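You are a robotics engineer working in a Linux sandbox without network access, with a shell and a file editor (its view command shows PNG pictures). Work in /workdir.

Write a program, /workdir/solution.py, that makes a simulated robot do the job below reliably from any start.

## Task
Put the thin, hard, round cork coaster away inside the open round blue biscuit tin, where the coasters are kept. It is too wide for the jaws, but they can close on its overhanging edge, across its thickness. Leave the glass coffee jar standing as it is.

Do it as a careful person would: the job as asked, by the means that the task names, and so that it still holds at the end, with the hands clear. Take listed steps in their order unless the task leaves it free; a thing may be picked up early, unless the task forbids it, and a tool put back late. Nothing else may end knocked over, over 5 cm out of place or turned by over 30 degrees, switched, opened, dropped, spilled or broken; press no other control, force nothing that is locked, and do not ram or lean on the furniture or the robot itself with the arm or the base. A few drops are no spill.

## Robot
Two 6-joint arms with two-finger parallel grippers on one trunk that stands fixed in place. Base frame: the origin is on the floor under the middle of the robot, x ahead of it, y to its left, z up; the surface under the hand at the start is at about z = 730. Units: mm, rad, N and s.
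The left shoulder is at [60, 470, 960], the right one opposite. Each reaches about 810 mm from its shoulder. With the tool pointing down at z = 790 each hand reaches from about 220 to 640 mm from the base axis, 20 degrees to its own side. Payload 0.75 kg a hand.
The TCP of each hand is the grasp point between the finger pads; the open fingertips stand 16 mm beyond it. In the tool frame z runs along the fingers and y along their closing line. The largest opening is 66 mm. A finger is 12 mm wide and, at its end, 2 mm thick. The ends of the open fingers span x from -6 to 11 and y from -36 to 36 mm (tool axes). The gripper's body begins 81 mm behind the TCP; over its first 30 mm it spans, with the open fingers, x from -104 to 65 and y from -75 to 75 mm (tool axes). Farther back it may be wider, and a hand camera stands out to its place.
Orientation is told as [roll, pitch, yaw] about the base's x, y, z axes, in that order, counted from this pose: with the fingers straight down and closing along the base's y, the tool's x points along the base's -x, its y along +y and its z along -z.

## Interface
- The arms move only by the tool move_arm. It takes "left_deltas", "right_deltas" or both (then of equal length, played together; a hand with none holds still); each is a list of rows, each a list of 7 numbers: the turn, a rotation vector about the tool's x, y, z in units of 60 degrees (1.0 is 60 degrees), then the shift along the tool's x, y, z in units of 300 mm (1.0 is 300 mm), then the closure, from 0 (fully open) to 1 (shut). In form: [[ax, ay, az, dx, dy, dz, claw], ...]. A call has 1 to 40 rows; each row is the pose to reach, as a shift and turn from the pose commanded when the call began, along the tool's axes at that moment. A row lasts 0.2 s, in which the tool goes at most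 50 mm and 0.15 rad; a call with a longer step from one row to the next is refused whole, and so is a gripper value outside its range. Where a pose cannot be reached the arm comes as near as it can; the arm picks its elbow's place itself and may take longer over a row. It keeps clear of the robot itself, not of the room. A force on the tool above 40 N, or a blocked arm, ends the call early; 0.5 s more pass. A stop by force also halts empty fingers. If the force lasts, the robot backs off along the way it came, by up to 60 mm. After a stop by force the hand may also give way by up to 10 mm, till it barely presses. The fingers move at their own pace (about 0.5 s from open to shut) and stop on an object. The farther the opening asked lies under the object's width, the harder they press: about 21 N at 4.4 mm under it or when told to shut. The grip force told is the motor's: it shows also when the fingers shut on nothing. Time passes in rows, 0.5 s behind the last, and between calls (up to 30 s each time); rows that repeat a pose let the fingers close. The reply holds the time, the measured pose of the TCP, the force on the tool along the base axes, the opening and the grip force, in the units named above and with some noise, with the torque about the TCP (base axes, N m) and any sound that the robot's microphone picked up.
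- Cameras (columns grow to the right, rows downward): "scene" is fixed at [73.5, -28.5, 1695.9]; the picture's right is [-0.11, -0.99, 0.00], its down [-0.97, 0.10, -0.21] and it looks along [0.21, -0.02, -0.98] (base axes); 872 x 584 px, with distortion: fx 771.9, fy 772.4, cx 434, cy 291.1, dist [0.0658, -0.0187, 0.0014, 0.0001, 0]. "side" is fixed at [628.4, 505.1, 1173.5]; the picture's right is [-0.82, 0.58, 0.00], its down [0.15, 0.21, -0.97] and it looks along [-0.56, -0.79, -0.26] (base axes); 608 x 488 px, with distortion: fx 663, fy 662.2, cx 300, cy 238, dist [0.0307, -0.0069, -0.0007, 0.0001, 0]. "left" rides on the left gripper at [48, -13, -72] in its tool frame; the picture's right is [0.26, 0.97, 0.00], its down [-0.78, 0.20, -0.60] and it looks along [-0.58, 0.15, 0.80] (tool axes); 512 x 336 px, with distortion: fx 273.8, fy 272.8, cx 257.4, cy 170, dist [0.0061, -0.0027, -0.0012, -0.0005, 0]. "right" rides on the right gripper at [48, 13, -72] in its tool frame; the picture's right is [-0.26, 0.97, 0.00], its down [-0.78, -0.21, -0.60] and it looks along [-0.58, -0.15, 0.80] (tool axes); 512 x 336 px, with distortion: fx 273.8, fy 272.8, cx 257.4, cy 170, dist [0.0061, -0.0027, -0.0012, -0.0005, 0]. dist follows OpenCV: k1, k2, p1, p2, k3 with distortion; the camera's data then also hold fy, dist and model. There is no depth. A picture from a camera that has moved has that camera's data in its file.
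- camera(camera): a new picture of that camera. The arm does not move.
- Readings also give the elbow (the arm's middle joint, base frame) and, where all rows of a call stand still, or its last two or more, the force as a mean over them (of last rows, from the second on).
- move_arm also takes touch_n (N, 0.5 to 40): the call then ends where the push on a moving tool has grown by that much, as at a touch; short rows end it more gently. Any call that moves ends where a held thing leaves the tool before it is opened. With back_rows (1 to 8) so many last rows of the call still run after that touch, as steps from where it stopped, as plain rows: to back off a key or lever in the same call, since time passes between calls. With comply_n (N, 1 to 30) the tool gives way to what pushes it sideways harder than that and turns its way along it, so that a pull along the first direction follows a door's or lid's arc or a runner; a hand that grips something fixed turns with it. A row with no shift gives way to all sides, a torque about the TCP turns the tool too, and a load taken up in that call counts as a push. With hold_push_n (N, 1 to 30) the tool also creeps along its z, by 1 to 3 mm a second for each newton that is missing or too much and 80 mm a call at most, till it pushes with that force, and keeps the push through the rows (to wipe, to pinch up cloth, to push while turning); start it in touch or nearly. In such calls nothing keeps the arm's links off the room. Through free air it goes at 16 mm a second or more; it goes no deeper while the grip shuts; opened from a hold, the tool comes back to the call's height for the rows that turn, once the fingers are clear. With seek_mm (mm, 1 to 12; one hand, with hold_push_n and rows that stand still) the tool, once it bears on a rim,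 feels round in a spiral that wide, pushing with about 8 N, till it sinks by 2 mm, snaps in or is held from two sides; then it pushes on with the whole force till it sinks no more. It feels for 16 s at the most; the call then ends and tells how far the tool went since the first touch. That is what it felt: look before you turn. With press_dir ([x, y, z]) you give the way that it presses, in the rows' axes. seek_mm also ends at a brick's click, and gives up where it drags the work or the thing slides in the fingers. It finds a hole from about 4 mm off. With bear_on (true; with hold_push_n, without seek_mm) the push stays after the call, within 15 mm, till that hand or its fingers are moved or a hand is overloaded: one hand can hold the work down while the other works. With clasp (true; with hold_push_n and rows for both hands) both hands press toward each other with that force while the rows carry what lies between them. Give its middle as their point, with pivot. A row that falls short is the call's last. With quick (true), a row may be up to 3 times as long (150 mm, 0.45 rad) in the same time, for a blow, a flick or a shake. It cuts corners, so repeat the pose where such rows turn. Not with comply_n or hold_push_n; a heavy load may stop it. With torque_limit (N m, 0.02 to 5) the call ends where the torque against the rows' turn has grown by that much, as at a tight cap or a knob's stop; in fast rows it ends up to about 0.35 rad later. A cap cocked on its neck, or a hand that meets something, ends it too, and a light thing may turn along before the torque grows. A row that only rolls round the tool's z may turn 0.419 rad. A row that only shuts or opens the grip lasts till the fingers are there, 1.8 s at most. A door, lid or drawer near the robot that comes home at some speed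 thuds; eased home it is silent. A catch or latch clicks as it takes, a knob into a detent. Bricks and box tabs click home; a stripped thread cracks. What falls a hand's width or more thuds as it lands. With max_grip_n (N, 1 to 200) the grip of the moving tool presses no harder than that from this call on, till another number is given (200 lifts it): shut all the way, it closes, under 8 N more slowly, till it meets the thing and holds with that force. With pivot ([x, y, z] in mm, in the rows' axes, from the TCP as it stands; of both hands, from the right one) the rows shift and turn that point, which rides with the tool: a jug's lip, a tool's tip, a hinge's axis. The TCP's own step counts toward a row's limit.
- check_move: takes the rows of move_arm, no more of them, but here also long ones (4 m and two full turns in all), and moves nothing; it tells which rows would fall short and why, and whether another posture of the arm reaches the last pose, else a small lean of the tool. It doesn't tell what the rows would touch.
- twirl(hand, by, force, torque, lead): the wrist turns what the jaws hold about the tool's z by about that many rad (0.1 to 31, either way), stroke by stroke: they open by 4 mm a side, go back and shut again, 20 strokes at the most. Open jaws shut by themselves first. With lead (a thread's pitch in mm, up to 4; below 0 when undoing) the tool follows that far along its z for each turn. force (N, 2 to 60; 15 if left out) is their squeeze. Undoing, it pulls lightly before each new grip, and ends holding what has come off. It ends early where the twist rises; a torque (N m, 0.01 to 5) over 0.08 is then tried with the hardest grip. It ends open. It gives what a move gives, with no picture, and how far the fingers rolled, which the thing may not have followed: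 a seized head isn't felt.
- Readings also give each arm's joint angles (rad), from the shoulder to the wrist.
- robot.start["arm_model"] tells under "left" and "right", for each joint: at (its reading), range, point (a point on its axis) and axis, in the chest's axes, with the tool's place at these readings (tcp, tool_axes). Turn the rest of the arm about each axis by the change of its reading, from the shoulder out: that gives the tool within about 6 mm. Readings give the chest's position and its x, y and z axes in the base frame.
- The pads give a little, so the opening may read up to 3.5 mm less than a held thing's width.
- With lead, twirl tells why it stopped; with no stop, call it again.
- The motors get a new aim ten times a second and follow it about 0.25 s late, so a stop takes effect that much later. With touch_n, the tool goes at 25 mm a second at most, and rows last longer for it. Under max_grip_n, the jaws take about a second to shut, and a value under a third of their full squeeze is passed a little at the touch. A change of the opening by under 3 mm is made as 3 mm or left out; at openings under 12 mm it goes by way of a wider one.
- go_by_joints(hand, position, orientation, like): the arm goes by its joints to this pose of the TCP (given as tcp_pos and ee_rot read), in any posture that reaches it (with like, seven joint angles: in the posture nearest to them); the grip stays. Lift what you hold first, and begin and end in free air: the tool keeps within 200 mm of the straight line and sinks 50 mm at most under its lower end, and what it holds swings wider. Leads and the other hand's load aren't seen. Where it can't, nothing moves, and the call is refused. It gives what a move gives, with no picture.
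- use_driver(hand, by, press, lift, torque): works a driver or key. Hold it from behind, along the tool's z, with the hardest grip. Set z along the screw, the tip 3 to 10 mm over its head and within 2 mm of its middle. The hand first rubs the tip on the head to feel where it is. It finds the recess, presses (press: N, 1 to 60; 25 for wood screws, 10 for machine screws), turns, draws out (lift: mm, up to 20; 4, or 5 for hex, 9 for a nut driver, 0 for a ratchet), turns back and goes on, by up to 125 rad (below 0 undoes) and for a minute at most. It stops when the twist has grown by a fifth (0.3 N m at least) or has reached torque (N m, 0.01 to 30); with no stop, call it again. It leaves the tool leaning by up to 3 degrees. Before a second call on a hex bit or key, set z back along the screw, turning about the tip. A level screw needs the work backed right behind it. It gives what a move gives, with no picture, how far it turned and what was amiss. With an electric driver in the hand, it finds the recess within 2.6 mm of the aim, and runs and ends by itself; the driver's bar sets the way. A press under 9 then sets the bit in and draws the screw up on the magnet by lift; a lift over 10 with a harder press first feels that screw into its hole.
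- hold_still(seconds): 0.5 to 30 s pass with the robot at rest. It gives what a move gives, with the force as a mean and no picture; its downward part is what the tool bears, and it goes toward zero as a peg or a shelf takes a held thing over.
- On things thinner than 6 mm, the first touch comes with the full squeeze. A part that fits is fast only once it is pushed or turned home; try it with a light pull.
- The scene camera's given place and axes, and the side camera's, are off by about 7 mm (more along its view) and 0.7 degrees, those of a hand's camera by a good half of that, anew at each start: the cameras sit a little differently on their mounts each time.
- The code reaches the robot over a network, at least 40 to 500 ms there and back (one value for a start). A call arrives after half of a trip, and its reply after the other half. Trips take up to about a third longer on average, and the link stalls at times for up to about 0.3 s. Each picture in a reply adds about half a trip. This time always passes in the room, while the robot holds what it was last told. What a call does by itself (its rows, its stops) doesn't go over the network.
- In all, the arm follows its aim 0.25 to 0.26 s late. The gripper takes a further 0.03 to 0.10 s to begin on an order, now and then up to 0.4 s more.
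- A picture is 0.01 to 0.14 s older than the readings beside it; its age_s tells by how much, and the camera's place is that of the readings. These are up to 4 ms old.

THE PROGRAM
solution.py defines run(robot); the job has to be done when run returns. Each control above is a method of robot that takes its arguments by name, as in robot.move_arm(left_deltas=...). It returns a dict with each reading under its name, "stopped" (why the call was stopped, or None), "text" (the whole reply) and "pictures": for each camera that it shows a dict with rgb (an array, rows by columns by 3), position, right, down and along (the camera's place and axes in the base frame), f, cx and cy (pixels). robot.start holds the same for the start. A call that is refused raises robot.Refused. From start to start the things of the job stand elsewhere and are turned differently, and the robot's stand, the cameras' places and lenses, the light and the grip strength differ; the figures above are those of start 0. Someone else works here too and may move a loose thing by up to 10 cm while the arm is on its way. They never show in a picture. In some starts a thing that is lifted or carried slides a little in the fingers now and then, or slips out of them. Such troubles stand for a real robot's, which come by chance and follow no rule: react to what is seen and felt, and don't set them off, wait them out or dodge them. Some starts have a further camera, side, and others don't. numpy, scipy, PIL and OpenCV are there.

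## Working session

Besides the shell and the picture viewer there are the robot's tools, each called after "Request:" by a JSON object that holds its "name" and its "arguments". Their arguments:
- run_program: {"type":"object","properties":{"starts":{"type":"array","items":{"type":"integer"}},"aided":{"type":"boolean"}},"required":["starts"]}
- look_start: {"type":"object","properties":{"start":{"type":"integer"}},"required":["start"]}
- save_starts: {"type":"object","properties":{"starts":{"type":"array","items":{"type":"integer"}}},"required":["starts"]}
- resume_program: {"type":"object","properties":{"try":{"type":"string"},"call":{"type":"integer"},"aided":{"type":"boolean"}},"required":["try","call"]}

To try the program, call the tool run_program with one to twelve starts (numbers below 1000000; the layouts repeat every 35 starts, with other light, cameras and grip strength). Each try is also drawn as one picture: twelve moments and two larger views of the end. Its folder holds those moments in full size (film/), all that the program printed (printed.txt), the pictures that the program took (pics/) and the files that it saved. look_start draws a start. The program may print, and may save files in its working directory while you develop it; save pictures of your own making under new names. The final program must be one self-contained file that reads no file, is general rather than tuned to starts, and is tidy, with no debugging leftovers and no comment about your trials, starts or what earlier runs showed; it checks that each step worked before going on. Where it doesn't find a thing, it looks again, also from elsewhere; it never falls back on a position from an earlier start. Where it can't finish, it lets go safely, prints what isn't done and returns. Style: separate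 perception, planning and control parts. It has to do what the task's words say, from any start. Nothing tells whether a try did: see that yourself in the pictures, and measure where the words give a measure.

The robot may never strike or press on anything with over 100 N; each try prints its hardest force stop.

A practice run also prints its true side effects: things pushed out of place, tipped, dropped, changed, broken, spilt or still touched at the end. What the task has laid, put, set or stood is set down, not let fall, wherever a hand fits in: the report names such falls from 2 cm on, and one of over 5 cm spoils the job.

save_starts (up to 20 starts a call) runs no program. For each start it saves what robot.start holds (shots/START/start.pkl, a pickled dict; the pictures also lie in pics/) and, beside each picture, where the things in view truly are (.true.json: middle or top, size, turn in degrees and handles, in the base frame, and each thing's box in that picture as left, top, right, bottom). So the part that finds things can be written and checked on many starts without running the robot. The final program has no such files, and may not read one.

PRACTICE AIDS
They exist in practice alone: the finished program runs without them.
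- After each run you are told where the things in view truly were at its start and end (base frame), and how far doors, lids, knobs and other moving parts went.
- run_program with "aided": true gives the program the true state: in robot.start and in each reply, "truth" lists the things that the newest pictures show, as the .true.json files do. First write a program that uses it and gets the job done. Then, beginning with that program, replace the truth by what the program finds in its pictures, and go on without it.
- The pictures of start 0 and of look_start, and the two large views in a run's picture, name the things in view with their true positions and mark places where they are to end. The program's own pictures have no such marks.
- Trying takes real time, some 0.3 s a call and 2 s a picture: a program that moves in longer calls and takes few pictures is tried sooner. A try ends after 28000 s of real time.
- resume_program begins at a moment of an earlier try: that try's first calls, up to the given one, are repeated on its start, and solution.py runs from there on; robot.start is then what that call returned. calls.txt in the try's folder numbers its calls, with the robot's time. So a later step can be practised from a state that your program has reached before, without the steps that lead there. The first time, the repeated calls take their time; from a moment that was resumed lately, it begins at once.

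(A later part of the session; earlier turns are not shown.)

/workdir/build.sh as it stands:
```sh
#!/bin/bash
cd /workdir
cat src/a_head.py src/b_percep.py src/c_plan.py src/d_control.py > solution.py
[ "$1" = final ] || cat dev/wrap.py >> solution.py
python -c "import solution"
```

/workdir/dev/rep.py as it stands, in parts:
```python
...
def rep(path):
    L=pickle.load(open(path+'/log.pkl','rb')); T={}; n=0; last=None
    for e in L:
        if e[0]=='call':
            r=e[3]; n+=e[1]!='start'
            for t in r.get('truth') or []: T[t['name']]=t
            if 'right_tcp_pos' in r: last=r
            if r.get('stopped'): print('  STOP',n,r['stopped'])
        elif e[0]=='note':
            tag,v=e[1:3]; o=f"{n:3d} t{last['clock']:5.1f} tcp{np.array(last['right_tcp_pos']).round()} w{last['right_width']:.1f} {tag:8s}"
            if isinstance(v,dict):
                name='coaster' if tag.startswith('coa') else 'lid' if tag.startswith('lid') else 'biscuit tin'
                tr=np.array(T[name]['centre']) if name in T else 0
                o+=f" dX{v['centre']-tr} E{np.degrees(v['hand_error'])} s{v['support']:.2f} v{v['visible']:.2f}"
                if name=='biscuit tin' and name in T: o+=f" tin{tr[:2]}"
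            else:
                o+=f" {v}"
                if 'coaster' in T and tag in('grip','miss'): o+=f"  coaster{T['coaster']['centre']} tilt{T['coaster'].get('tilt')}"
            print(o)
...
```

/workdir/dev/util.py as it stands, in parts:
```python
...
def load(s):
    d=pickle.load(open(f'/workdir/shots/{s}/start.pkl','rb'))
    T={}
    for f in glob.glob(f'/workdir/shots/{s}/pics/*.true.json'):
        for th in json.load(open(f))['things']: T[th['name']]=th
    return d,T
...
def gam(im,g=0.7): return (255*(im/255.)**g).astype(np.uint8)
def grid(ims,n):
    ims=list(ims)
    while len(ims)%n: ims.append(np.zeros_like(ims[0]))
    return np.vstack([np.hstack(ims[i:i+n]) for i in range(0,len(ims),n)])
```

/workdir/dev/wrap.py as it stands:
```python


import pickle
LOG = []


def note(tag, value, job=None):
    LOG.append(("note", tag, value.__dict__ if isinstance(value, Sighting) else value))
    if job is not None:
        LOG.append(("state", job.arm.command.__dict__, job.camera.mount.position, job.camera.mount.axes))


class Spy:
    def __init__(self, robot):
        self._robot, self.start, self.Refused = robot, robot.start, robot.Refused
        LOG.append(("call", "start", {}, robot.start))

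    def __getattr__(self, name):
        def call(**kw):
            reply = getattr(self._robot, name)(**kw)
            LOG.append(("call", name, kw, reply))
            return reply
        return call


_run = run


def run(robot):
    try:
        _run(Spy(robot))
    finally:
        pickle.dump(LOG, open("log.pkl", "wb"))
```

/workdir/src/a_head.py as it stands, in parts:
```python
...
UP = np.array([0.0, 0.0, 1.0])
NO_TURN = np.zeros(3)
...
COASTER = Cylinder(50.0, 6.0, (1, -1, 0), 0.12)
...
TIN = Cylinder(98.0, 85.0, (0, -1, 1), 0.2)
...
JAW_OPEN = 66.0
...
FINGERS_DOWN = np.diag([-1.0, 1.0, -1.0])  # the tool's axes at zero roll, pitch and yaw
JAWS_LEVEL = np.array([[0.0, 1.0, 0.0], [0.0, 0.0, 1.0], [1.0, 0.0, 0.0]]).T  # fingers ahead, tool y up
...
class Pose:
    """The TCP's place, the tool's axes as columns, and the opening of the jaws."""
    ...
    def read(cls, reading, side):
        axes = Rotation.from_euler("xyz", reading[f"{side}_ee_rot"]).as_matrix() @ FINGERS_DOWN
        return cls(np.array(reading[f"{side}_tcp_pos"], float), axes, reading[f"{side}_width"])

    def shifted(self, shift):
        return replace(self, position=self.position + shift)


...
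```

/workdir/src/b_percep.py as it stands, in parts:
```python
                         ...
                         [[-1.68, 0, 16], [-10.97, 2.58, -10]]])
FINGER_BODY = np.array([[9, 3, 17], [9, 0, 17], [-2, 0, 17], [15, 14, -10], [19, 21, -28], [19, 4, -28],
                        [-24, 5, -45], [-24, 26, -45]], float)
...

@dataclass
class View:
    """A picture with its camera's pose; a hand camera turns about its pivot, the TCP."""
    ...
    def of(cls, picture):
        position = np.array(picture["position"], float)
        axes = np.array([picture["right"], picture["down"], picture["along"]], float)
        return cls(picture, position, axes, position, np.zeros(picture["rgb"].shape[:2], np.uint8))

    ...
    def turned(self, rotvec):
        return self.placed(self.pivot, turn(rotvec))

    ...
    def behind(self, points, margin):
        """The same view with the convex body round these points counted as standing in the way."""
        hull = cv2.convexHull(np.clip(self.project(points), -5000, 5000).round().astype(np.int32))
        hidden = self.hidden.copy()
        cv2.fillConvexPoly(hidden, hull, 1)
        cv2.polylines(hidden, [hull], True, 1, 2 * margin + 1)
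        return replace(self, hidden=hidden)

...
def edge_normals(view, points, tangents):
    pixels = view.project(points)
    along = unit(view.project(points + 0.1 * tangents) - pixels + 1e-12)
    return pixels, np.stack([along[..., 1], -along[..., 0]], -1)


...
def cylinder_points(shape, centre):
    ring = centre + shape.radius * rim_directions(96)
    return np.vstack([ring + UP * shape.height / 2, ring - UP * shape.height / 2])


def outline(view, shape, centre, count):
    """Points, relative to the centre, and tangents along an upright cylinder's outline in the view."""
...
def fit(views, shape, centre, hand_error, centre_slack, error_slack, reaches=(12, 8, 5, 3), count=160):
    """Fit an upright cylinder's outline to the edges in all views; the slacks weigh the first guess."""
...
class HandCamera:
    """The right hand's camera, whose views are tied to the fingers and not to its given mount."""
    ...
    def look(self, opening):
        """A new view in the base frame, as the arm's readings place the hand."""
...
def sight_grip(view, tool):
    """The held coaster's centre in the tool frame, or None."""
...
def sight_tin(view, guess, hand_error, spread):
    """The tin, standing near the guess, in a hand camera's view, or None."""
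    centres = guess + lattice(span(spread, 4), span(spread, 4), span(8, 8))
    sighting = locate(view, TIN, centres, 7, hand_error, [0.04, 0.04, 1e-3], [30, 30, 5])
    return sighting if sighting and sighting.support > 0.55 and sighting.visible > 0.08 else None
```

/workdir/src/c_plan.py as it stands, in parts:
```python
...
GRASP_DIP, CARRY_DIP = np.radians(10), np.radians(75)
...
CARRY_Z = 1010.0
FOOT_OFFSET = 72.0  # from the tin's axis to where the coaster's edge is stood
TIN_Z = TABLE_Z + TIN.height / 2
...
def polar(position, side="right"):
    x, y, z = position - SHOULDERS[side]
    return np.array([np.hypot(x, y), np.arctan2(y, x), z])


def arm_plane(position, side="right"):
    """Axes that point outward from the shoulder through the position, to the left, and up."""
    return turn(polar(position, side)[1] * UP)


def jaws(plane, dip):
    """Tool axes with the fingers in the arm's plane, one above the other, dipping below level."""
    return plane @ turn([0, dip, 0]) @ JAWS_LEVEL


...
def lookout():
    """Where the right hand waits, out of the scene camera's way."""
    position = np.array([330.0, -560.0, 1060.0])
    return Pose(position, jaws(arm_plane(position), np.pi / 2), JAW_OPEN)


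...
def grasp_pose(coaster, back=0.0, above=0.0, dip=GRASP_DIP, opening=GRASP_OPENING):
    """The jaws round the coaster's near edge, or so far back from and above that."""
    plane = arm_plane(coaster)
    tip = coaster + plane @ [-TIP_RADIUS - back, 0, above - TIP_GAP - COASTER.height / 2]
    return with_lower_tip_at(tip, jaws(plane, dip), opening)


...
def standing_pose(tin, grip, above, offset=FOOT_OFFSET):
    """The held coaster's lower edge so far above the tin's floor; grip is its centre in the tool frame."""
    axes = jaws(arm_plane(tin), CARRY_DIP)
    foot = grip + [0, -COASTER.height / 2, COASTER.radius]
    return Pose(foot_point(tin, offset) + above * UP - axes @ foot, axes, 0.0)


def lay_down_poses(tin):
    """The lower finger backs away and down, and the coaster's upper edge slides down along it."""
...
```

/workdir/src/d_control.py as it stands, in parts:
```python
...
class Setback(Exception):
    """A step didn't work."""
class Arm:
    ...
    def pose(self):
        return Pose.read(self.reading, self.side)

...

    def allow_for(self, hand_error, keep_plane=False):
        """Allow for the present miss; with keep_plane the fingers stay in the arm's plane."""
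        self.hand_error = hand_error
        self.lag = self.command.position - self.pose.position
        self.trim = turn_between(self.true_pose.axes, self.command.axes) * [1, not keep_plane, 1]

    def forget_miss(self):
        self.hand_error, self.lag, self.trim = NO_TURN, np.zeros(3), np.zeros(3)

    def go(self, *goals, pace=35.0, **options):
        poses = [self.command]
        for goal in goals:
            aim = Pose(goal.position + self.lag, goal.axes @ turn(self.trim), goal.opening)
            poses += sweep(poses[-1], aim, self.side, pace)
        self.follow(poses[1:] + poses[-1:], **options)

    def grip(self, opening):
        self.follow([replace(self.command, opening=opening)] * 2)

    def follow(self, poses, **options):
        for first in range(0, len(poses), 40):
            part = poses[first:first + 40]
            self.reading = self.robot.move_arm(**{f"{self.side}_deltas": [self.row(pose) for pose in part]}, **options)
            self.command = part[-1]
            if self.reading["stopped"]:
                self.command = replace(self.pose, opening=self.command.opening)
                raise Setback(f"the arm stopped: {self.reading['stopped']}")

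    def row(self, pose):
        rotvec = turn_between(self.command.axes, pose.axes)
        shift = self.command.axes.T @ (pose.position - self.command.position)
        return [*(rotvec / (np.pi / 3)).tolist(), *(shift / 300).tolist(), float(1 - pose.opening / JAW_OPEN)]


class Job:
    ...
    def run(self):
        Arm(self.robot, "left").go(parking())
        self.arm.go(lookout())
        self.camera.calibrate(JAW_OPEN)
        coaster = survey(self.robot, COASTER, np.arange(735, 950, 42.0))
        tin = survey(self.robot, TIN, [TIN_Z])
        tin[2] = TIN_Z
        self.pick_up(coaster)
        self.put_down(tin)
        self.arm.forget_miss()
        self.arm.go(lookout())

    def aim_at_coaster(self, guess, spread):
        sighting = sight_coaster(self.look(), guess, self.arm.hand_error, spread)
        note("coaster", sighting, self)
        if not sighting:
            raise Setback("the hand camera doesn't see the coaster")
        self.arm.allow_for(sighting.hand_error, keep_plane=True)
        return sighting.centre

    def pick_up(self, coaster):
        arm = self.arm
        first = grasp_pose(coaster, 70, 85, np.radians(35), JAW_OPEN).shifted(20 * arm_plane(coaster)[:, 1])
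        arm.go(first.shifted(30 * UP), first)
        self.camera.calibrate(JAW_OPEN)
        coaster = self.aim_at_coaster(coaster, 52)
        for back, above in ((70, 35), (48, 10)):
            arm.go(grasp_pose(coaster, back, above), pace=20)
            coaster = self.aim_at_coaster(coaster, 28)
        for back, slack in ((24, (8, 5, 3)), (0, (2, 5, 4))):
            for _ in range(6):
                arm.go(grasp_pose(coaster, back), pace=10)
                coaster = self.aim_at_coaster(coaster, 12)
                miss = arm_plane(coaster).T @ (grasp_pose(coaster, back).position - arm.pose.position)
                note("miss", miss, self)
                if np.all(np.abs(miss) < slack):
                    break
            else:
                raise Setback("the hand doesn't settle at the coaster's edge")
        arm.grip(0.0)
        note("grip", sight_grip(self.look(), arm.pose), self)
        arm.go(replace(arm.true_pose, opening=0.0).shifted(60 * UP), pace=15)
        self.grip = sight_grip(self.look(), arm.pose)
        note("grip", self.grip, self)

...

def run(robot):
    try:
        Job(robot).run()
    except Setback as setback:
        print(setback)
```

```bash
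cd /workdir && python - <<'EOF'
s=open('src/d_control.py').read()
s=s.replace('''    def allow_for(self, hand_error, keep_plane=False):
        """Allow for the present miss; with keep_plane the fingers stay in the arm's plane."""
''','''    def allow_for(self, hand_error):
''').replace(" * [1, not keep_plane, 1]","").replace(", keep_plane=True","")
s=s.replace('''    def forget_miss(self):
        self.hand_error, self.lag, self.trim = NO_TURN, np.zeros(3), np.zeros(3)
''','''    def swing(self, goal):
        """A long move through free air, by the joints, which lets the wrist pass its straight position."""
        like = list(self.reading[f"{self.side}_joint angles"])
        like[0], like[4] = polar(goal.position, self.side)[1], 0.0
        angles = Rotation.from_matrix(goal.axes @ FINGERS_DOWN).as_euler("xyz")
        self.hand_error, self.lag, self.trim = NO_TURN, np.zeros(3), np.zeros(3)
        reading = self.robot.go_by_joints(hand=self.side, position=goal.position.tolist(),
                                          orientation=angles.tolist(), like=like)
        self.arrive(reading, replace(goal, opening=self.command.opening))

    def arrive(self, reading, command):
        self.reading, self.command = reading, command
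        if reading["stopped"]:
            self.command = replace(self.pose, opening=command.opening)
            raise Setback(f"the arm stopped: {reading['stopped']}")
''')
s=s.replace('''            self.reading = self.robot.move_arm(**{f"{self.side}_deltas": [self.row(pose) for pose in part]}, **options)
            self.command = part[-1]
            if self.reading["stopped"]:
                self.command = replace(self.pose, opening=self.command.opening)
                raise Setback(f"the arm stopped: {self.reading['stopped']}")
''','''            rows = [self.row(pose) for pose in part]
            self.arrive(self.robot.move_arm(**{f"{self.side}_deltas": rows}, **options), part[-1])
''')
s=s.replace('''        self.arm.go(lookout())
        self.camera.calibrate''','''        self.arm.swing(lookout())
        self.camera.calibrate''')
s=s.replace('''        tin[2] = TIN_Z
''','''        coaster[2] += TIN_Z - tin[2]
        tin[2] = TIN_Z
''')
s=s.replace('''        self.arm.forget_miss()
        self.arm.go(lookout())''','''        self.arm.swing(lookout())''')
s=s.replace('''        first = grasp_pose(coaster, 70, 85, np.radians(35), JAW_OPEN).shifted(20 * arm_plane(coaster)[:, 1])
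        arm.go(first.shifted(30 * UP), first)
''','''        first = grasp_pose(coaster + 20 * arm_plane(coaster)[:, 1], 75, 60, np.radians(15), JAW_OPEN)
        arm.swing(first.shifted(30 * UP))
        arm.go(first)
''')
s=s.replace("((70, 35), (48, 10))","((65, 30), (45, 10))")
s=s.replace('''        arm.forget_miss()
        arm.go(Pose(arm.command.position * [1, 1, 0] + CARRY_Z * UP, jaws(arm_plane(arm.command.position), GRASP_DIP), 0.0),
               standing_pose(tin, self.grip, 190, 20).shifted(60 * arm_plane(tin)[:, 1]), pace=25)
''','''        arm.swing(standing_pose(tin + 60 * arm_plane(tin)[:, 1], self.grip, 195, 20))
''')
s=s.replace("shifted(60 * UP), pace=15","shifted(90 * UP), pace=15")
open('src/d_control.py','w').write(s)
EOF
./build.sh
```

```text
(no output)
```

Request:
{"name": "run_program", "arguments": {"starts": [7], "aided": true}}

```text
start 7: the program ran to its end; ended at 54 s after 38 calls; force stops 0; side effects: none; picture: runs/007_start7/film.png
truly, at the start (base frame, mm): coaster middle [400.0, 76.0, 899.0], turned -90.0 degrees; biscuit tin middle [449.0, -282.0, 772.0], turned 73.0 degrees; lid middle [400.0, 76.0, 883.0], turned -90.0 degrees; coffee jar middle [400.0, 76.0, 811.0], turned -90.0 degrees; kettle switch middle [726.0, -300.0, 929.0], turned to -0.0 degrees (shut 0.0, open 14.0); cup middle [614.0, -21.0, 767.0], turned -86.0 degrees; kettle lid middle [740.0, -210.0, 924.0], turned to -0.0 degrees (shut 0.0, open 82.0)
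truly, at the end (base frame, mm): coaster middle [468.0, -268.0, 737.0], turned -125.0 degrees; biscuit tin middle [449.0, -282.0, 772.0], turned 73.0 degrees; lid middle [400.0, 76.0, 883.0], turned -90.0 degrees; coffee jar middle [400.0, 76.0, 811.0], turned -90.0 degrees; car leaflet middle [609.0, -702.0, 729.0], its own corners [[746.0, -583.0, 729.0], [451.0, -612.0, 729.0], [472.0, -821.0, 729.0], [767.0, -792.0, 730.0]], 100% lying open
truly, parts that move: kettle switch turns from 0 (shut) to 14 (open) degrees: -0 at the start, -0 to -0 on the way, -0 at the end; kettle lid turns from 0 (shut) to 82 (open) degrees: -0 at the start, -0 to -0 on the way, -0 at the end
```

```bash
cd /workdir && python dev/rep.py runs/007_start7
```

```text
== runs/007_start7
  9 t 13.1 tcp[320. -19. 982.] w65.9 coaster  dX[ 7.1 -3.4 -4.7] E[ 1.5  1.5 -0. ] s1.00 v1.00
 11 t 16.3 tcp[346. -25. 938.] w46.1 coaster  dX[ 8.4 -4.7 -5. ] E[0.7 1.8 0. ] s0.96 v0.80
 13 t 18.3 tcp[356. -14. 912.] w46.1 coaster  dX[ 8.6 -3.7 -3.9] E[ 1.4  2.  -0. ] s1.00 v0.73
 15 t 20.6 tcp[371.   7. 908.] w46.1 coaster  dX[ 7.9 -3.6 -3.1] E[ 1.5  1.8 -0. ] s0.97 v0.74
 15 t 20.6 tcp[371.   7. 908.] w46.1 miss     [-0.2  1.4  1.5]  coaster[400.0, 76.0, 899.0] tilt0
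 17 t 22.7 tcp[385.  27. 909.] w46.1 coaster  dX[ 6.9 -4.2 -2.5] E[ 1.7  1.4 -0. ] s0.96 v0.74
 17 t 22.7 tcp[385.  27. 909.] w46.1 miss     [-1.3  2.9  0.6]  coaster[400.0, 76.0, 899.0] tilt0
 19 t 24.8 tcp[385.  28. 910.] w5.0 grip     [-0.8  0.9 32.2]  coaster[400.0, 77.0, 904.0] tilt8
 21 t 27.9 tcp[385.  30. 974.] w5.0 grip     [ 5.  -1.  58.9]  coaster[401.0, 79.0, 966.0] tilt12
 23 t 31.4 tcp[ 412. -232. 1015.] w5.0 grip     [ 4.9 -1.4 60. ]  coaster[418.0, -220.0, 968.0] tilt77
 23 t 31.4 tcp[ 412. -232. 1015.] w5.0 tin1     dX[-2.8  8.6 -4.5] E[ 2.5  0.6 -0. ] s1.00 v0.55 tin[ 449. -282.]
 25 t 34.1 tcp[ 458. -271. 1031.] w5.0 grip     [ 3.1 -1.4 58.1]  coaster[470.0, -260.0, 984.0] tilt74
 25 t 34.1 tcp[ 458. -271. 1031.] w5.0 tin1     dX[-1.9  5.7 -1.5] E[ 2.  -0.2 -0. ] s0.97 v0.43 tin[ 449. -282.]
 25 t 34.1 tcp[ 458. -271. 1031.] w5.0 tinN     dX[-4.   3.3 -2.9] E[ 1.6  0.2 -3.1] s0.94 v0.43 tin[ 449. -282.]
 27 t 37.0 tcp[ 469. -272.  956.] w5.0 grip     [ 3.7 -1.6 60. ]  coaster[479.0, -260.0, 909.0] tilt74
 27 t 37.0 tcp[ 469. -272.  956.] w5.0 tin1     dX[-2.  -0.5 -0.8] E[ 0.7 -0.2 -3.1] s1.00 v0.40 tin[ 449. -282.]
 27 t 37.0 tcp[ 469. -272.  956.] w5.0 tinN     dX[-0.9 -3.2 -0.9] E[-0.1 -0.6 -3. ] s0.86 v0.40 tin[ 449. -282.]
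 29 t 39.8 tcp[ 477. -276.  895.] w5.0 grip     [ 5.7 -1.8 61.5]  coaster[486.0, -262.0, 848.0] tilt75
 29 t 39.8 tcp[ 477. -276.  895.] w5.0 tin1     dX[-1.6 -0.1 -0.2] E[ 0.4 -0.5 -3. ] s1.00 v0.17 tin[ 449. -282.]
 29 t 39.8 tcp[ 477. -276.  895.] w5.0 tinN     dX[-0.6 -2.8 -0.8] E[-0.1 -0.7 -3.4] s0.96 v0.17 tin[ 449. -282.]
 31 t 42.2 tcp[ 489. -272.  857.] w5.0 grip     [ 6.6 -2.  60.1]  coaster[497.0, -258.0, 810.0] tilt76
 31 t 42.2 tcp[ 489. -272.  857.] w5.0 tin1     dX[-0.6 -1.5 -0.2] E[-0.1 -0.9 -3.4] s0.85 v0.12 tin[ 449. -282.]
 31 t 42.2 tcp[ 489. -272.  857.] w5.0 tinN     dX[-0.7  0.3 -0.9] E[ 0.8 -0.7 -4.4] s0.90 v0.13 tin[ 449. -282.]
 33 t 44.3 tcp[ 497. -268.  842.] w5.0 grip     [ 0.7 -3.8 70.6]  coaster[504.0, -254.0, 795.0] tilt76
 33 t 44.3 tcp[ 497. -268.  842.] w5.0 tin1     dX[-5.2  0.7  7.5] E[ 0.6 -1.8 -4.4] s0.62 v0.15 tin[ 449. -282.]
 33 t 44.3 tcp[ 497. -268.  842.] w5.0 tinN     dX[-8.3  1.  10.4] E[-0.1 -0.3 -4.3] s0.64 v0.15 tin[ 449. -282.]
 33 t 44.3 tcp[ 497. -268.  842.] w5.0 miss     [-8.4 12.7 20.1]  coaster[504.0, -254.0, 795.0] tilt76
 34 t 49.3 tcp[ 434. -286.  770.] w60.1 miss     [-1.3 -0.8  4.8]  coaster[468.0, -268.0, 737.0] tilt0
```

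View /workdir/runs/007_start7/film.png

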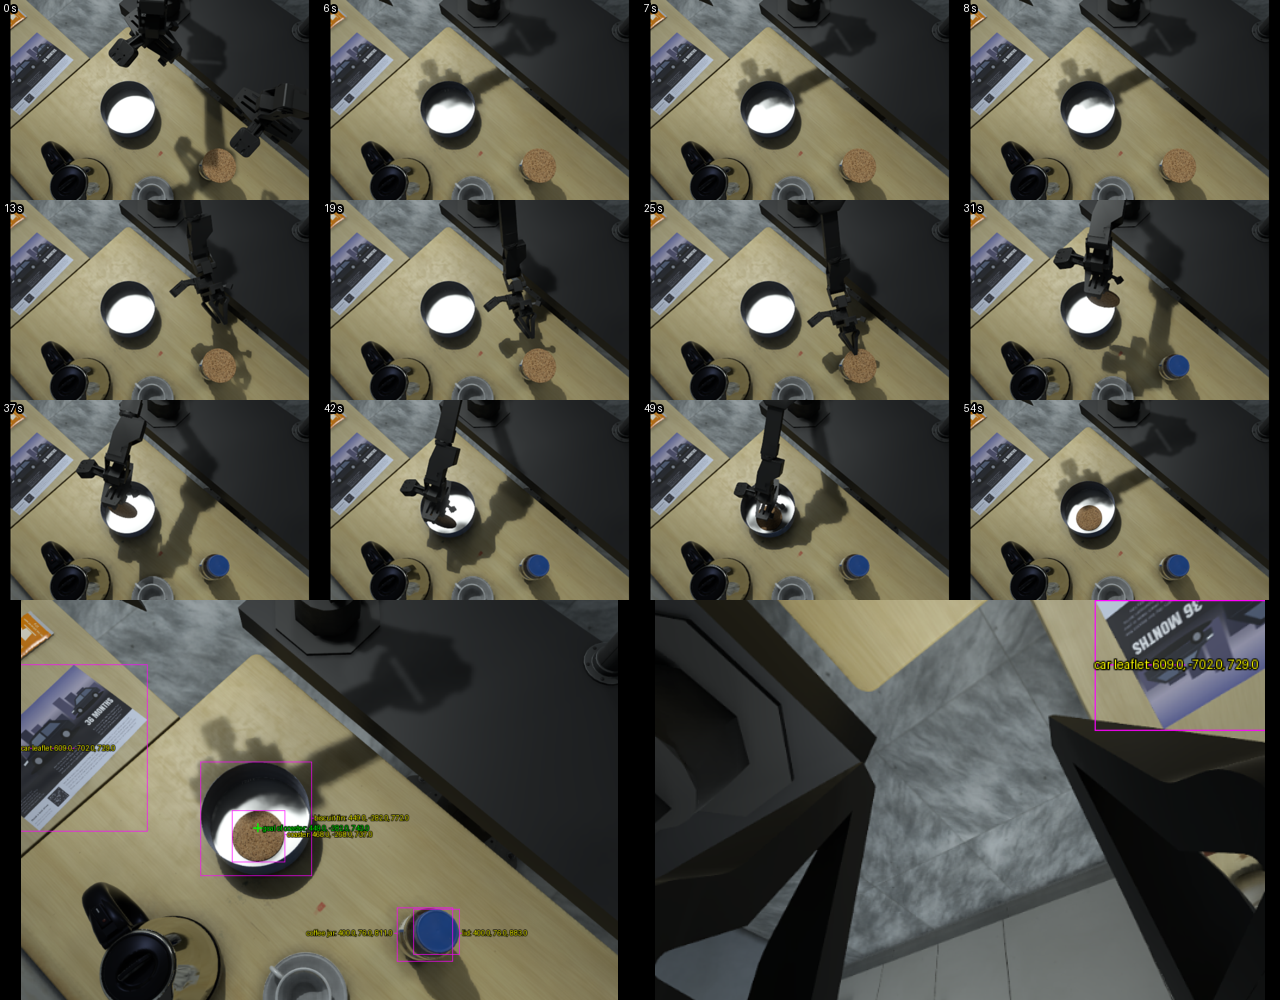

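```bash
cd /workdir && cat > dev/pics.py <<'EOF'
import sys,pickle,numpy as np,cv2
from util import gam,grid
path=sys.argv[1]; want=[int(a) for a in sys.argv[2:]]
L=pickle.load(open(path+'/log.pkl','rb')); n=0; ims=[]
for e in L:
    if e[0]=='call':
        n+=e[1]!='start'
        if e[1]=='camera' and (not want or n in want):
            for k,p in e[3]['pictures'].items():
                im=gam(p['rgb'][:,:,::-1].copy()); im=cv2.resize(im,(512,336)); cv2.putText(im,f'{n} {k}',(5,20),0,0.6,(0,255,255),2); ims.append(im)
cv2.imwrite('/workdir/viz/a.png',grid(ims,3 if len(ims)<=9 else 4))
EOF
cd dev && python pics.py ../runs/007_start7 9 13 17 19 21 23 27 29 31 33 35 37
```

```text
(no output)
```

View /workdir/viz/a.png

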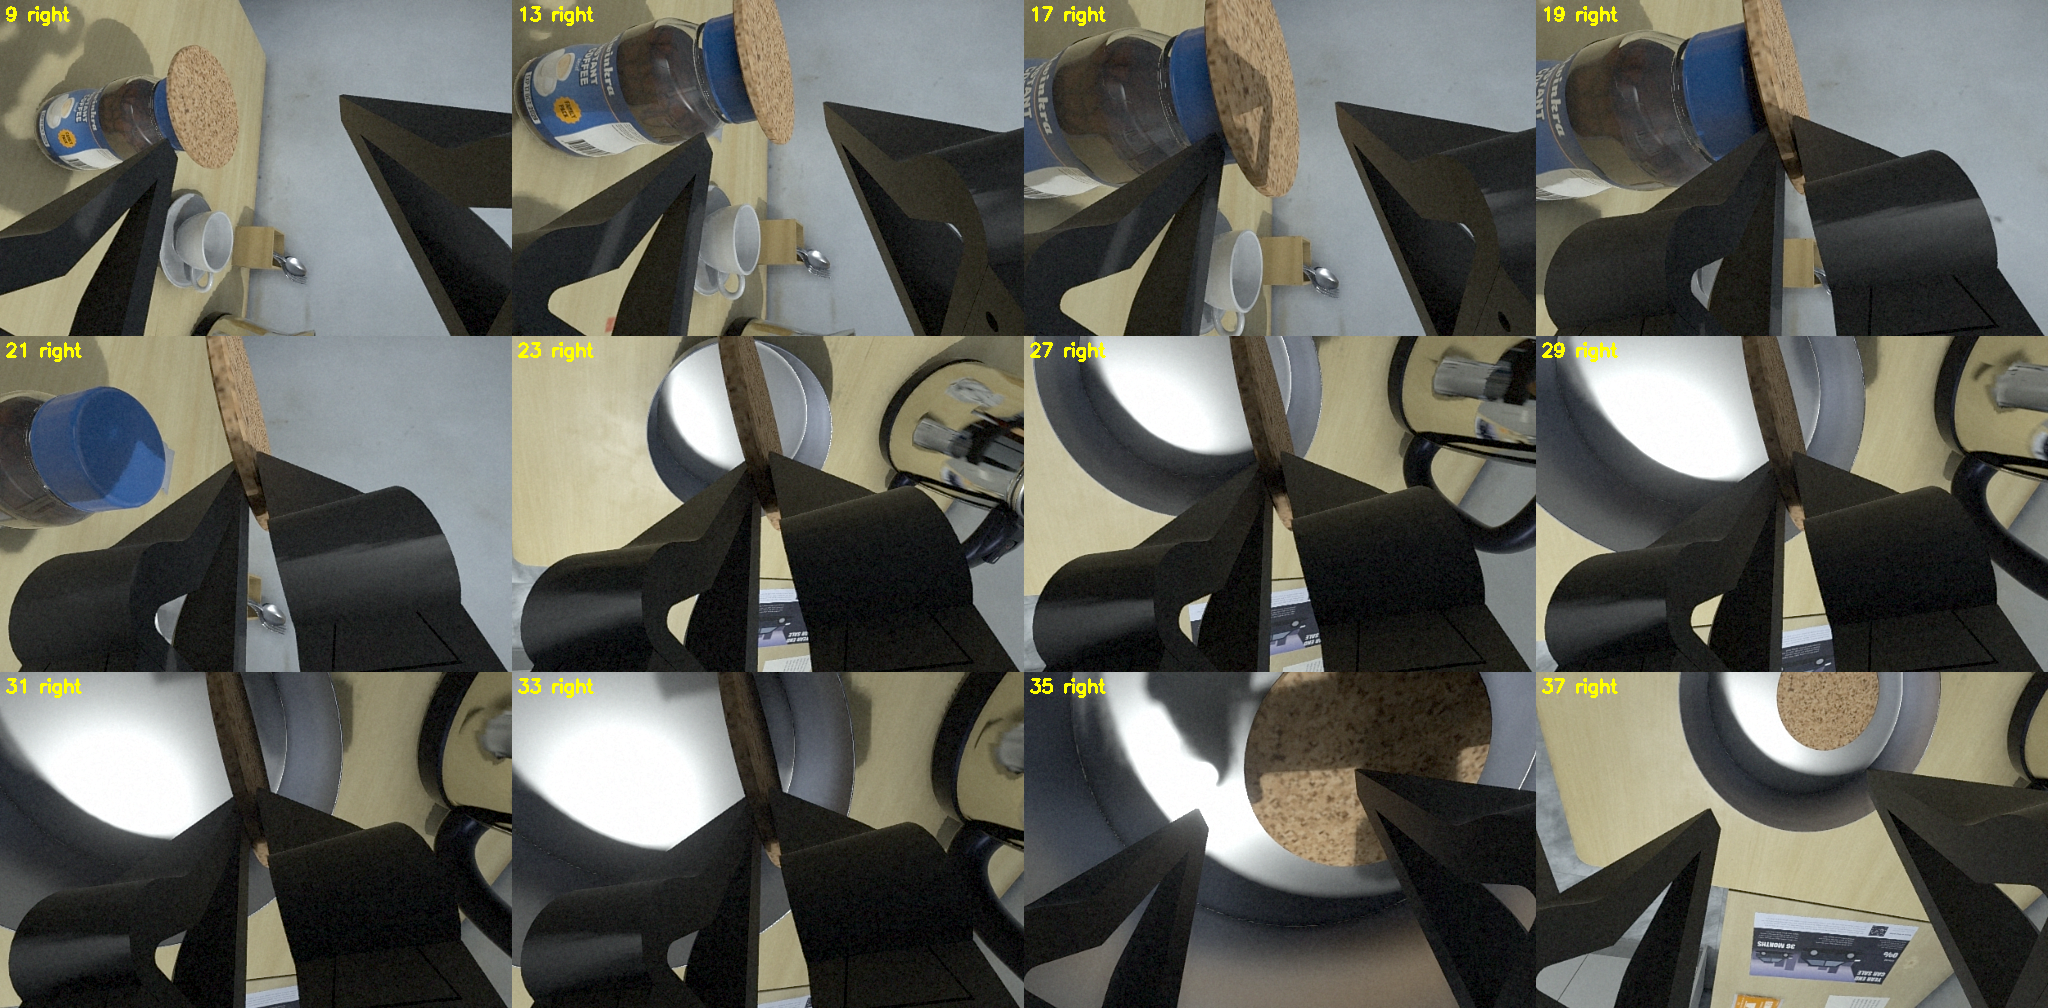

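```bash
cd /workdir/dev && cat > replay.py <<'EOF'
import sys,pickle,numpy as np,cv2
sys.path.insert(0,'/workdir')
from util import gam,grid
src=''.join(open(f'/workdir/src/{n}.py').read() for n in ('a_head','b_percep','c_plan','d_control'))
exec(src)
class Fake:
    def __init__(s,start): s.start=start; s.next=None
    def camera(s,camera): return s.next
def views(path):
    """yields n, view, reading, truth, notes"""
    L=pickle.load(open(path+'/log.pkl','rb')); r=Fake(L[0][3]); cam=HandCamera(r); n=0; last=r.start; T={}; out={}
    st=[e for e in L if e[0]=='state'][-1]; cam.mount=replace(cam.mount,position=st[2],axes=st[3]); cur=None
    for e in L[1:]:
        if e[0]=='call':
            n+=1; rep=e[3]
            for t in rep.get('truth') or []: T[t['name']]=t
            if 'right_tcp_pos' in rep: last=rep
            if e[1]=='camera':
                r.next=rep
                v=cam.look(last['right_width']) if e[2]['camera']=='right' else View.of(rep['pictures'][e[2]['camera']])
                cur=out[n]=dict(view=v,reading=last,truth=dict(T),notes=[],cam=e[2]['camera'])
        elif e[0]=='note' and cur: cur['notes'].append(e[1:])
    return out
def show(v,fits=(),tag=''):
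    im=gam(v.picture['rgb'][:,:,::-1].copy()); im[v.hidden>0]=im[v.hidden>0]//4*3+np.array([60,0,0],np.uint8)
    for shape,c,e in fits:
        t=v.turned(e); P,Tn=outline(t,shape,c,80); u,n=edge_normals(t,c+P,Tn)
        for a,b in zip(u,n):
            if np.abs(a).max()<2000: cv2.line(im,tuple(a.round().astype(int)),tuple((a+4*b).round().astype(int)),(0,255,0))
    im=cv2.resize(im,(512,336)); cv2.putText(im,str(tag),(5,20),0,0.6,(0,255,255),2); return im
def save(ims,n=3): cv2.imwrite('/workdir/viz/a.png',grid(ims,n))
EOF
python - <<'EOF'
from replay import *
V=views('../runs/007_start7')
save([show(V[n]['view'],tag=n) for n in (9,13,21,37)],2)
EOF
```

```text
(no output)
```

View /workdir/viz/a.png

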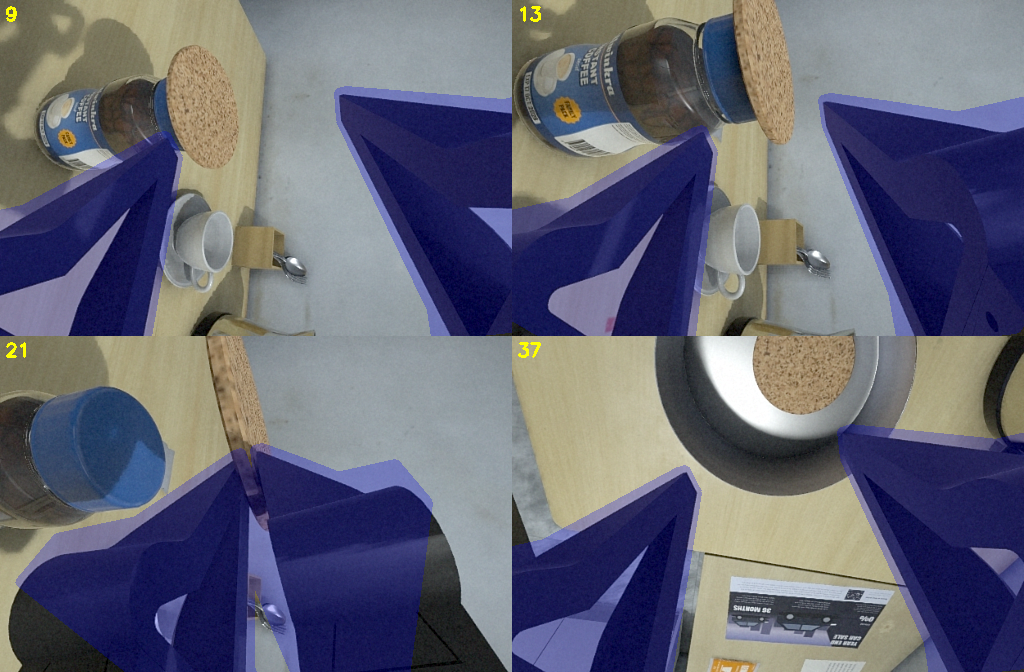

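```bash
cd /workdir && python - <<'EOF'
s=open('src/b_percep.py').read()
a=s.index('FINGER_BODY ='); b=s.index('@dataclass\nclass View')
s=s[:a]+'''FINGER_BODY = np.array([[8, 2.5, 16], [8, 0, 16], [-2, 0, 16], [14, 13, -10], [18, 20, -28], [18, 4.5, -28],
                        [-24, 6, -45], [-24, 26, -45]])
FINGER_KNUCKLE = np.array([[x, y, z] for x, z in ((19, -28), (26, -38), (27, -50), (18, -68), (-24, -62))
                           for y in (1.6 - 0.1 * z, 27)])


'''+s[b:]
open('src/b_percep.py','w').write(s)
EOF
cd dev; python - <<'EOF'
from replay import *
V=views('../runs/007_start7')
save([show(V[n]['view'],tag=n) for n in (9,13,21,37)],2)
EOF
```

```text
(no output)
```

View /workdir/viz/a.png

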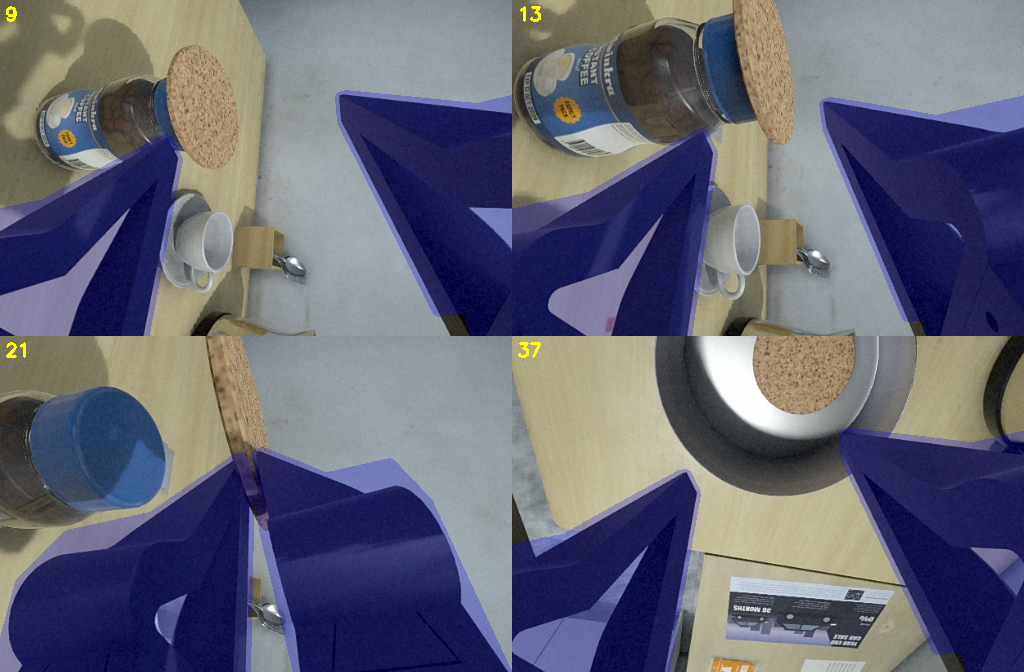

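```bash
cd /workdir && python - <<'EOF'
s=open('src/d_control.py').read()
a=s.index('        arm.grip(0.0)'); b=s.index('def run(robot)')
s=s[:a]+'''        tool = arm.true_pose
        self.grip = tool.axes.T @ (coaster - tool.position) * [1, 0, 1]
        note("grip", self.grip, self)
        arm.grip(0.0)
        arm.go(replace(arm.true_pose, opening=0.0).shifted(90 * UP), pace=15)
        note("grip", sight_grip(self.look(), arm.pose), self)

    def look_past_coaster(self):
        view = self.look()
        tool = self.arm.pose
        disc = cylinder_points(COASTER, JAWS_LEVEL @ self.grip) @ JAWS_LEVEL
        return view.behind(tool.position + disc @ tool.axes.T, 10)

    def measure_tin(self, guess):
        """From two places above the tin."""
        arm = self.arm
        views, spread = [], 110
        for aside, above in ((60, 190), (0, 170)):
            arm.go(standing_pose(guess + aside * arm_plane(guess)[:, 1], self.grip, above, 30), pace=20)
            views.append(self.look_past_coaster())
            sighting = sight_tin(views[-1], guess, arm.hand_error, spread)
            note("tin1", sighting, self)
            if not sighting:
                raise Setback("the hand camera doesn't see the tin")
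            guess, spread = sighting.centre, 28
            arm.hand_error = sighting.hand_error
        sighting = fit(views, TIN, sighting.centre, sighting.hand_error, 30, 0.06)
        note("tinN", sighting, self)
        arm.allow_for(sighting.hand_error)
        return sighting.centre

    def lower_into(self, tin):
        arm = self.arm
        for above, offset in ((110, 40), (55, 55), (18, FOOT_OFFSET), (2, FOOT_OFFSET)):
            arm.go(standing_pose(tin, self.grip, above, offset), pace=15)
            view = self.look_past_coaster()
            high = above > TIN.height
            sighting = fit([view], TIN, tin, arm.hand_error, [5, 5, 3 if high else 0.5], [0.02, 0.02, 1e-3] if high else 0.003)
            note("tinL", sighting, self)
            if sighting.support < 0.6 or np.linalg.norm(sighting.centre - tin) > 16:
                return None
            tin = sighting.centre
            arm.allow_for(sighting.hand_error)
        return tin

    def put_down(self, guess):
        arm = self.arm
        arm.swing(standing_pose(guess + 60 * arm_plane(guess)[:, 1], self.grip, 205, 30))
        for _ in range(4):
            guess = self.measure_tin(guess)
            tin = self.lower_into(guess)
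            if tin is not None:
                break
            print("the tin has moved")
            here = arm.true_pose
            arm.go(replace(here, opening=0.0).shifted((1020 - here.position[2]) * UP), pace=20)
        else:
            raise Setback("the tin doesn't stay")
        note("miss", arm_plane(tin).T @ (standing_pose(tin, self.grip, 0).position - arm.pose.position), self)
        poses = lay_down_poses(tin)
        arm.go(*poses, pace=10)
        note("miss", arm_plane(tin).T @ (poses[-1].position - arm.pose.position), self)
        self.look()
        arm.go(poses[-1].shifted(200 * UP))
        self.look()


'''+s[b:]
open('src/d_control.py','w').write(s)
EOF
./build.sh
```

```text
(no output)
```

Request:
{"name": "run_program", "arguments": {"starts": [0,3,6,12], "aided": true}}

```text
start 0: the program crashed; ended at 26 s after 21 calls; force stops 0; side effects: coaster is still touched; picture: runs/008_start0/film.png
truly, at the start (base frame, mm): coaster middle [350.0, 68.0, 899.0], turned -90.0 degrees; biscuit tin middle [291.0, -194.0, 772.0], turned -85.0 degrees; lid middle [350.0, 68.0, 883.0], turned -90.0 degrees; coffee jar middle [350.0, 68.0, 811.0], turned -90.0 degrees; cup middle [564.0, -29.0, 767.0], turned -86.0 degrees; saucer middle [563.0, -12.0, 741.0], turned -90.0 degrees; kettle switch middle [676.0, -308.0, 929.0], turned to -0.0 degrees (shut 0.0, open 14.0); kettle lid middle [690.0, -217.0, 924.0], turned to -0.0 degrees (shut 0.0, open 82.0); silver sachet middle [537.0, 248.0, 733.0]; electric kettle middle [685.0, -252.0, 831.0], turned -99.0 degrees
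truly, at the end (base frame, mm): coaster middle [352.0, 73.0, 968.0], turned -89.0 degrees; biscuit tin middle [291.0, -194.0, 772.0], turned -85.0 degrees; lid middle [350.0, 68.0, 883.0], turned -90.0 degrees; coffee jar middle [350.0, 68.0, 811.0], turned -90.0 degrees; cup middle [564.0, -29.0, 767.0], turned -86.0 degrees; saucer middle [563.0, -12.0, 741.0], turned -90.0 degrees; silver sachet middle [537.0, 248.0, 733.0]
truly, parts that move: kettle switch turns from 0 (shut) to 14 (open) degrees: -0 at the start, -0 to -0 on the way, -0 at the end; kettle lid turns from 0 (shut) to 82 (open) degrees: -0 at the start, -0 to -0 on the way, -0 at the end
Traceback (most recent call last):
  File "solution.py", line 691, in run
    _run(Spy(robot))
    ~~~~^^^^^^^^^^^^
  File "solution.py", line 658, in run
    Job(robot).run()
    ~~~~~~~~~~~~~~^^
  File "solution.py", line 558, in run
    self.put_down(tin)
    ~~~~~~~~~~~~~^^^^^
  File "solution.py", line 636, in put_down
    arm.swing(standing_pose(guess + 60 * arm_plane(guess)[:, 1], self.grip, 205, 30))
    ~~~~~~~~~^^^^^^^^^^^^^^^^^^^^^^^^^^^^^^^^^^^^^^^^^^^^^^^^^^^^^^^^^^^^^^^^^^^^^^^^
  File "solution.py", line 508, in swing
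    reading = self.robot.go_by_joints(hand=self.side, position=goal.position.tolist(),
  File "solution.py", line 680, in call
    reply = getattr(self._robot, name)(**kw)
Refused: it found no way there; nothing moved

start 3: the program ran to its end; ended at 49 s after 38 calls; force stops 0; side effects: none; picture: runs/008_start3/film.png
truly, at the start (base frame, mm): coaster middle [450.0, 134.0, 899.0], turned -90.0 degrees; biscuit tin middle [383.0, -148.0, 772.0], turned 159.0 degrees; lid middle [450.0, 134.0, 883.0], turned -90.0 degrees; coffee jar middle [450.0, 134.0, 811.0], turned -90.0 degrees; cup middle [664.0, 37.0, 767.0], turned -86.0 degrees; saucer middle [663.0, 54.0, 741.0], turned -90.0 degrees; kettle switch middle [776.0, -242.0, 929.0], turned to -0.0 degrees (shut 0.0, open 14.0); kettle lid middle [790.0, -152.0, 924.0], turned to -0.0 degrees (shut 0.0, open 82.0); silver sachet middle [637.0, 398.0, 733.0]
truly, at the end (base frame, mm): coaster middle [403.0, -125.0, 737.0], turned -107.0 degrees; biscuit tin middle [383.0, -148.0, 772.0], turned 159.0 degrees; lid middle [450.0, 134.0, 883.0], turned -90.0 degrees; coffee jar middle [450.0, 134.0, 811.0], turned -90.0 degrees; orange sachet middle [560.0, -750.0, 732.0]
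truly, parts that move: kettle switch turns from 0 (shut) to 14 (open) degrees: -0 at the start, -0 to -0 on the way, -0 at the end; kettle lid turns from 0 (shut) to 82 (open) degrees: -0 at the start, -0 to -0 on the way, -0 at the end

start 6: the program ran to its end; ended at 28 s after 33 calls; force stops 0; side effects: coffee jar/cap is still touched; picture: runs/008_start6/film.png
truly, at the start (base frame, mm): coaster middle [350.0, -42.0, 899.0], turned -90.0 degrees; biscuit tin middle [382.0, -424.0, 772.0], turned 34.0 degrees; lid middle [350.0, -42.0, 883.0], turned -90.0 degrees; coffee jar middle [350.0, -42.0, 811.0], turned -90.0 degrees; cup middle [564.0, -139.0, 767.0], turned -86.0 degrees; saucer middle [563.0, -122.0, 741.0], turned -90.0 degrees; kettle switch middle [676.0, -418.0, 929.0], turned to -0.0 degrees (shut 0.0, open 14.0); silver sachet middle [537.0, 198.0, 733.0]; kettle lid middle [690.0, -327.0, 924.0], turned to -0.0 degrees (shut 0.0, open 82.0)
truly, at the end (base frame, mm): coaster middle [370.0, -14.0, 900.0], turned -88.0 degrees; biscuit tin middle [382.0, -424.0, 772.0], turned 34.0 degrees; lid middle [362.0, -25.0, 886.0], turned -90.0 degrees; coffee jar middle [356.0, -33.0, 815.0], turned -90.0 degrees; cup middle [564.0, -139.0, 767.0], turned -86.0 degrees; saucer middle [563.0, -122.0, 741.0], turned -90.0 degrees; silver sachet middle [537.0, 198.0, 733.0]; kettle lid middle [690.0, -327.0, 924.0], turned to -0.0 degrees (shut 0.0, open 82.0)
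truly, parts that move: kettle switch turns from 0 (shut) to 14 (open) degrees: -0 at the start, -0 to -0 on the way, -0 at the end; kettle lid turns from 0 (shut) to 82 (open) degrees: -0 at the start, -0 to -0 on the way, -0 at the end
the hand doesn't settle at the coaster's edge

start 12: the program ran to its end; ended at 32 s after 31 calls; force stops 0; side effects: coaster is still touched; coaster does not stay where it was left; picture: runs/008_start12/film.png
truly, at the start (base frame, mm): coaster middle [223.0, 130.0, 899.0], turned -90.0 degrees; biscuit tin middle [274.0, -254.0, 772.0], turned -34.0 degrees; lid middle [223.0, 130.0, 883.0], turned -90.0 degrees; coffee jar middle [223.0, 130.0, 811.0], turned -90.0 degrees; cup middle [437.0, 33.0, 767.0], turned -86.0 degrees; saucer middle [436.0, 50.0, 741.0], turned -90.0 degrees; kettle switch middle [549.0, -246.0, 929.0], turned to -0.0 degrees (shut 0.0, open 14.0); kettle lid middle [563.0, -155.0, 924.0], turned to -0.0 degrees (shut 0.0, open 82.0); silver sachet middle [537.0, 198.0, 733.0]; matt spoon middle [670.0, 48.0, 805.0], turned -35.0 degrees; matt spoon middle [673.0, 55.0, 802.0], turned -41.0 degrees; matt fork middle [678.0, 46.0, 806.0], turned -51.0 degrees; wooden cutlery holder middle [661.0, 60.0, 776.0], turned -91.0 degrees; electric kettle middle [558.0, -190.0, 831.0], turned -99.0 degrees; car leaflet middle [559.0, -702.0, 729.0], its own corners [[696.0, -583.0, 729.0], [401.0, -612.0, 729.0], [422.0, -821.0, 729.0], [717.0, -792.0, 730.0]], 100% lying open
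truly, at the end (base frame, mm): coaster middle [216.0, 98.0, 928.0], turned -15.0 degrees; biscuit tin middle [274.0, -254.0, 772.0], turned -34.0 degrees; lid middle [224.0, 132.0, 884.0], turned -90.0 degrees; coffee jar middle [223.0, 131.0, 812.0], turned -90.0 degrees; cup middle [437.0, 33.0, 767.0], turned -86.0 degrees; saucer middle [436.0, 50.0, 741.0], turned -90.0 degrees; silver sachet middle [537.0, 198.0, 733.0]; kettle lid middle [563.0, -155.0, 924.0], turned to -0.0 degrees (shut 0.0, open 82.0); electric kettle middle [558.0, -190.0, 831.0], turned -99.0 degrees
truly, parts that move: kettle switch turns from 0 (shut) to 14 (open) degrees: -0 at the start, -0 to -0 on the way, -0 at the end; kettle lid turns from 0 (shut) to 82 (open) degrees: -0 at the start, -0 to -0 on the way, -0 at the end
the hand camera doesn't see the coaster
```

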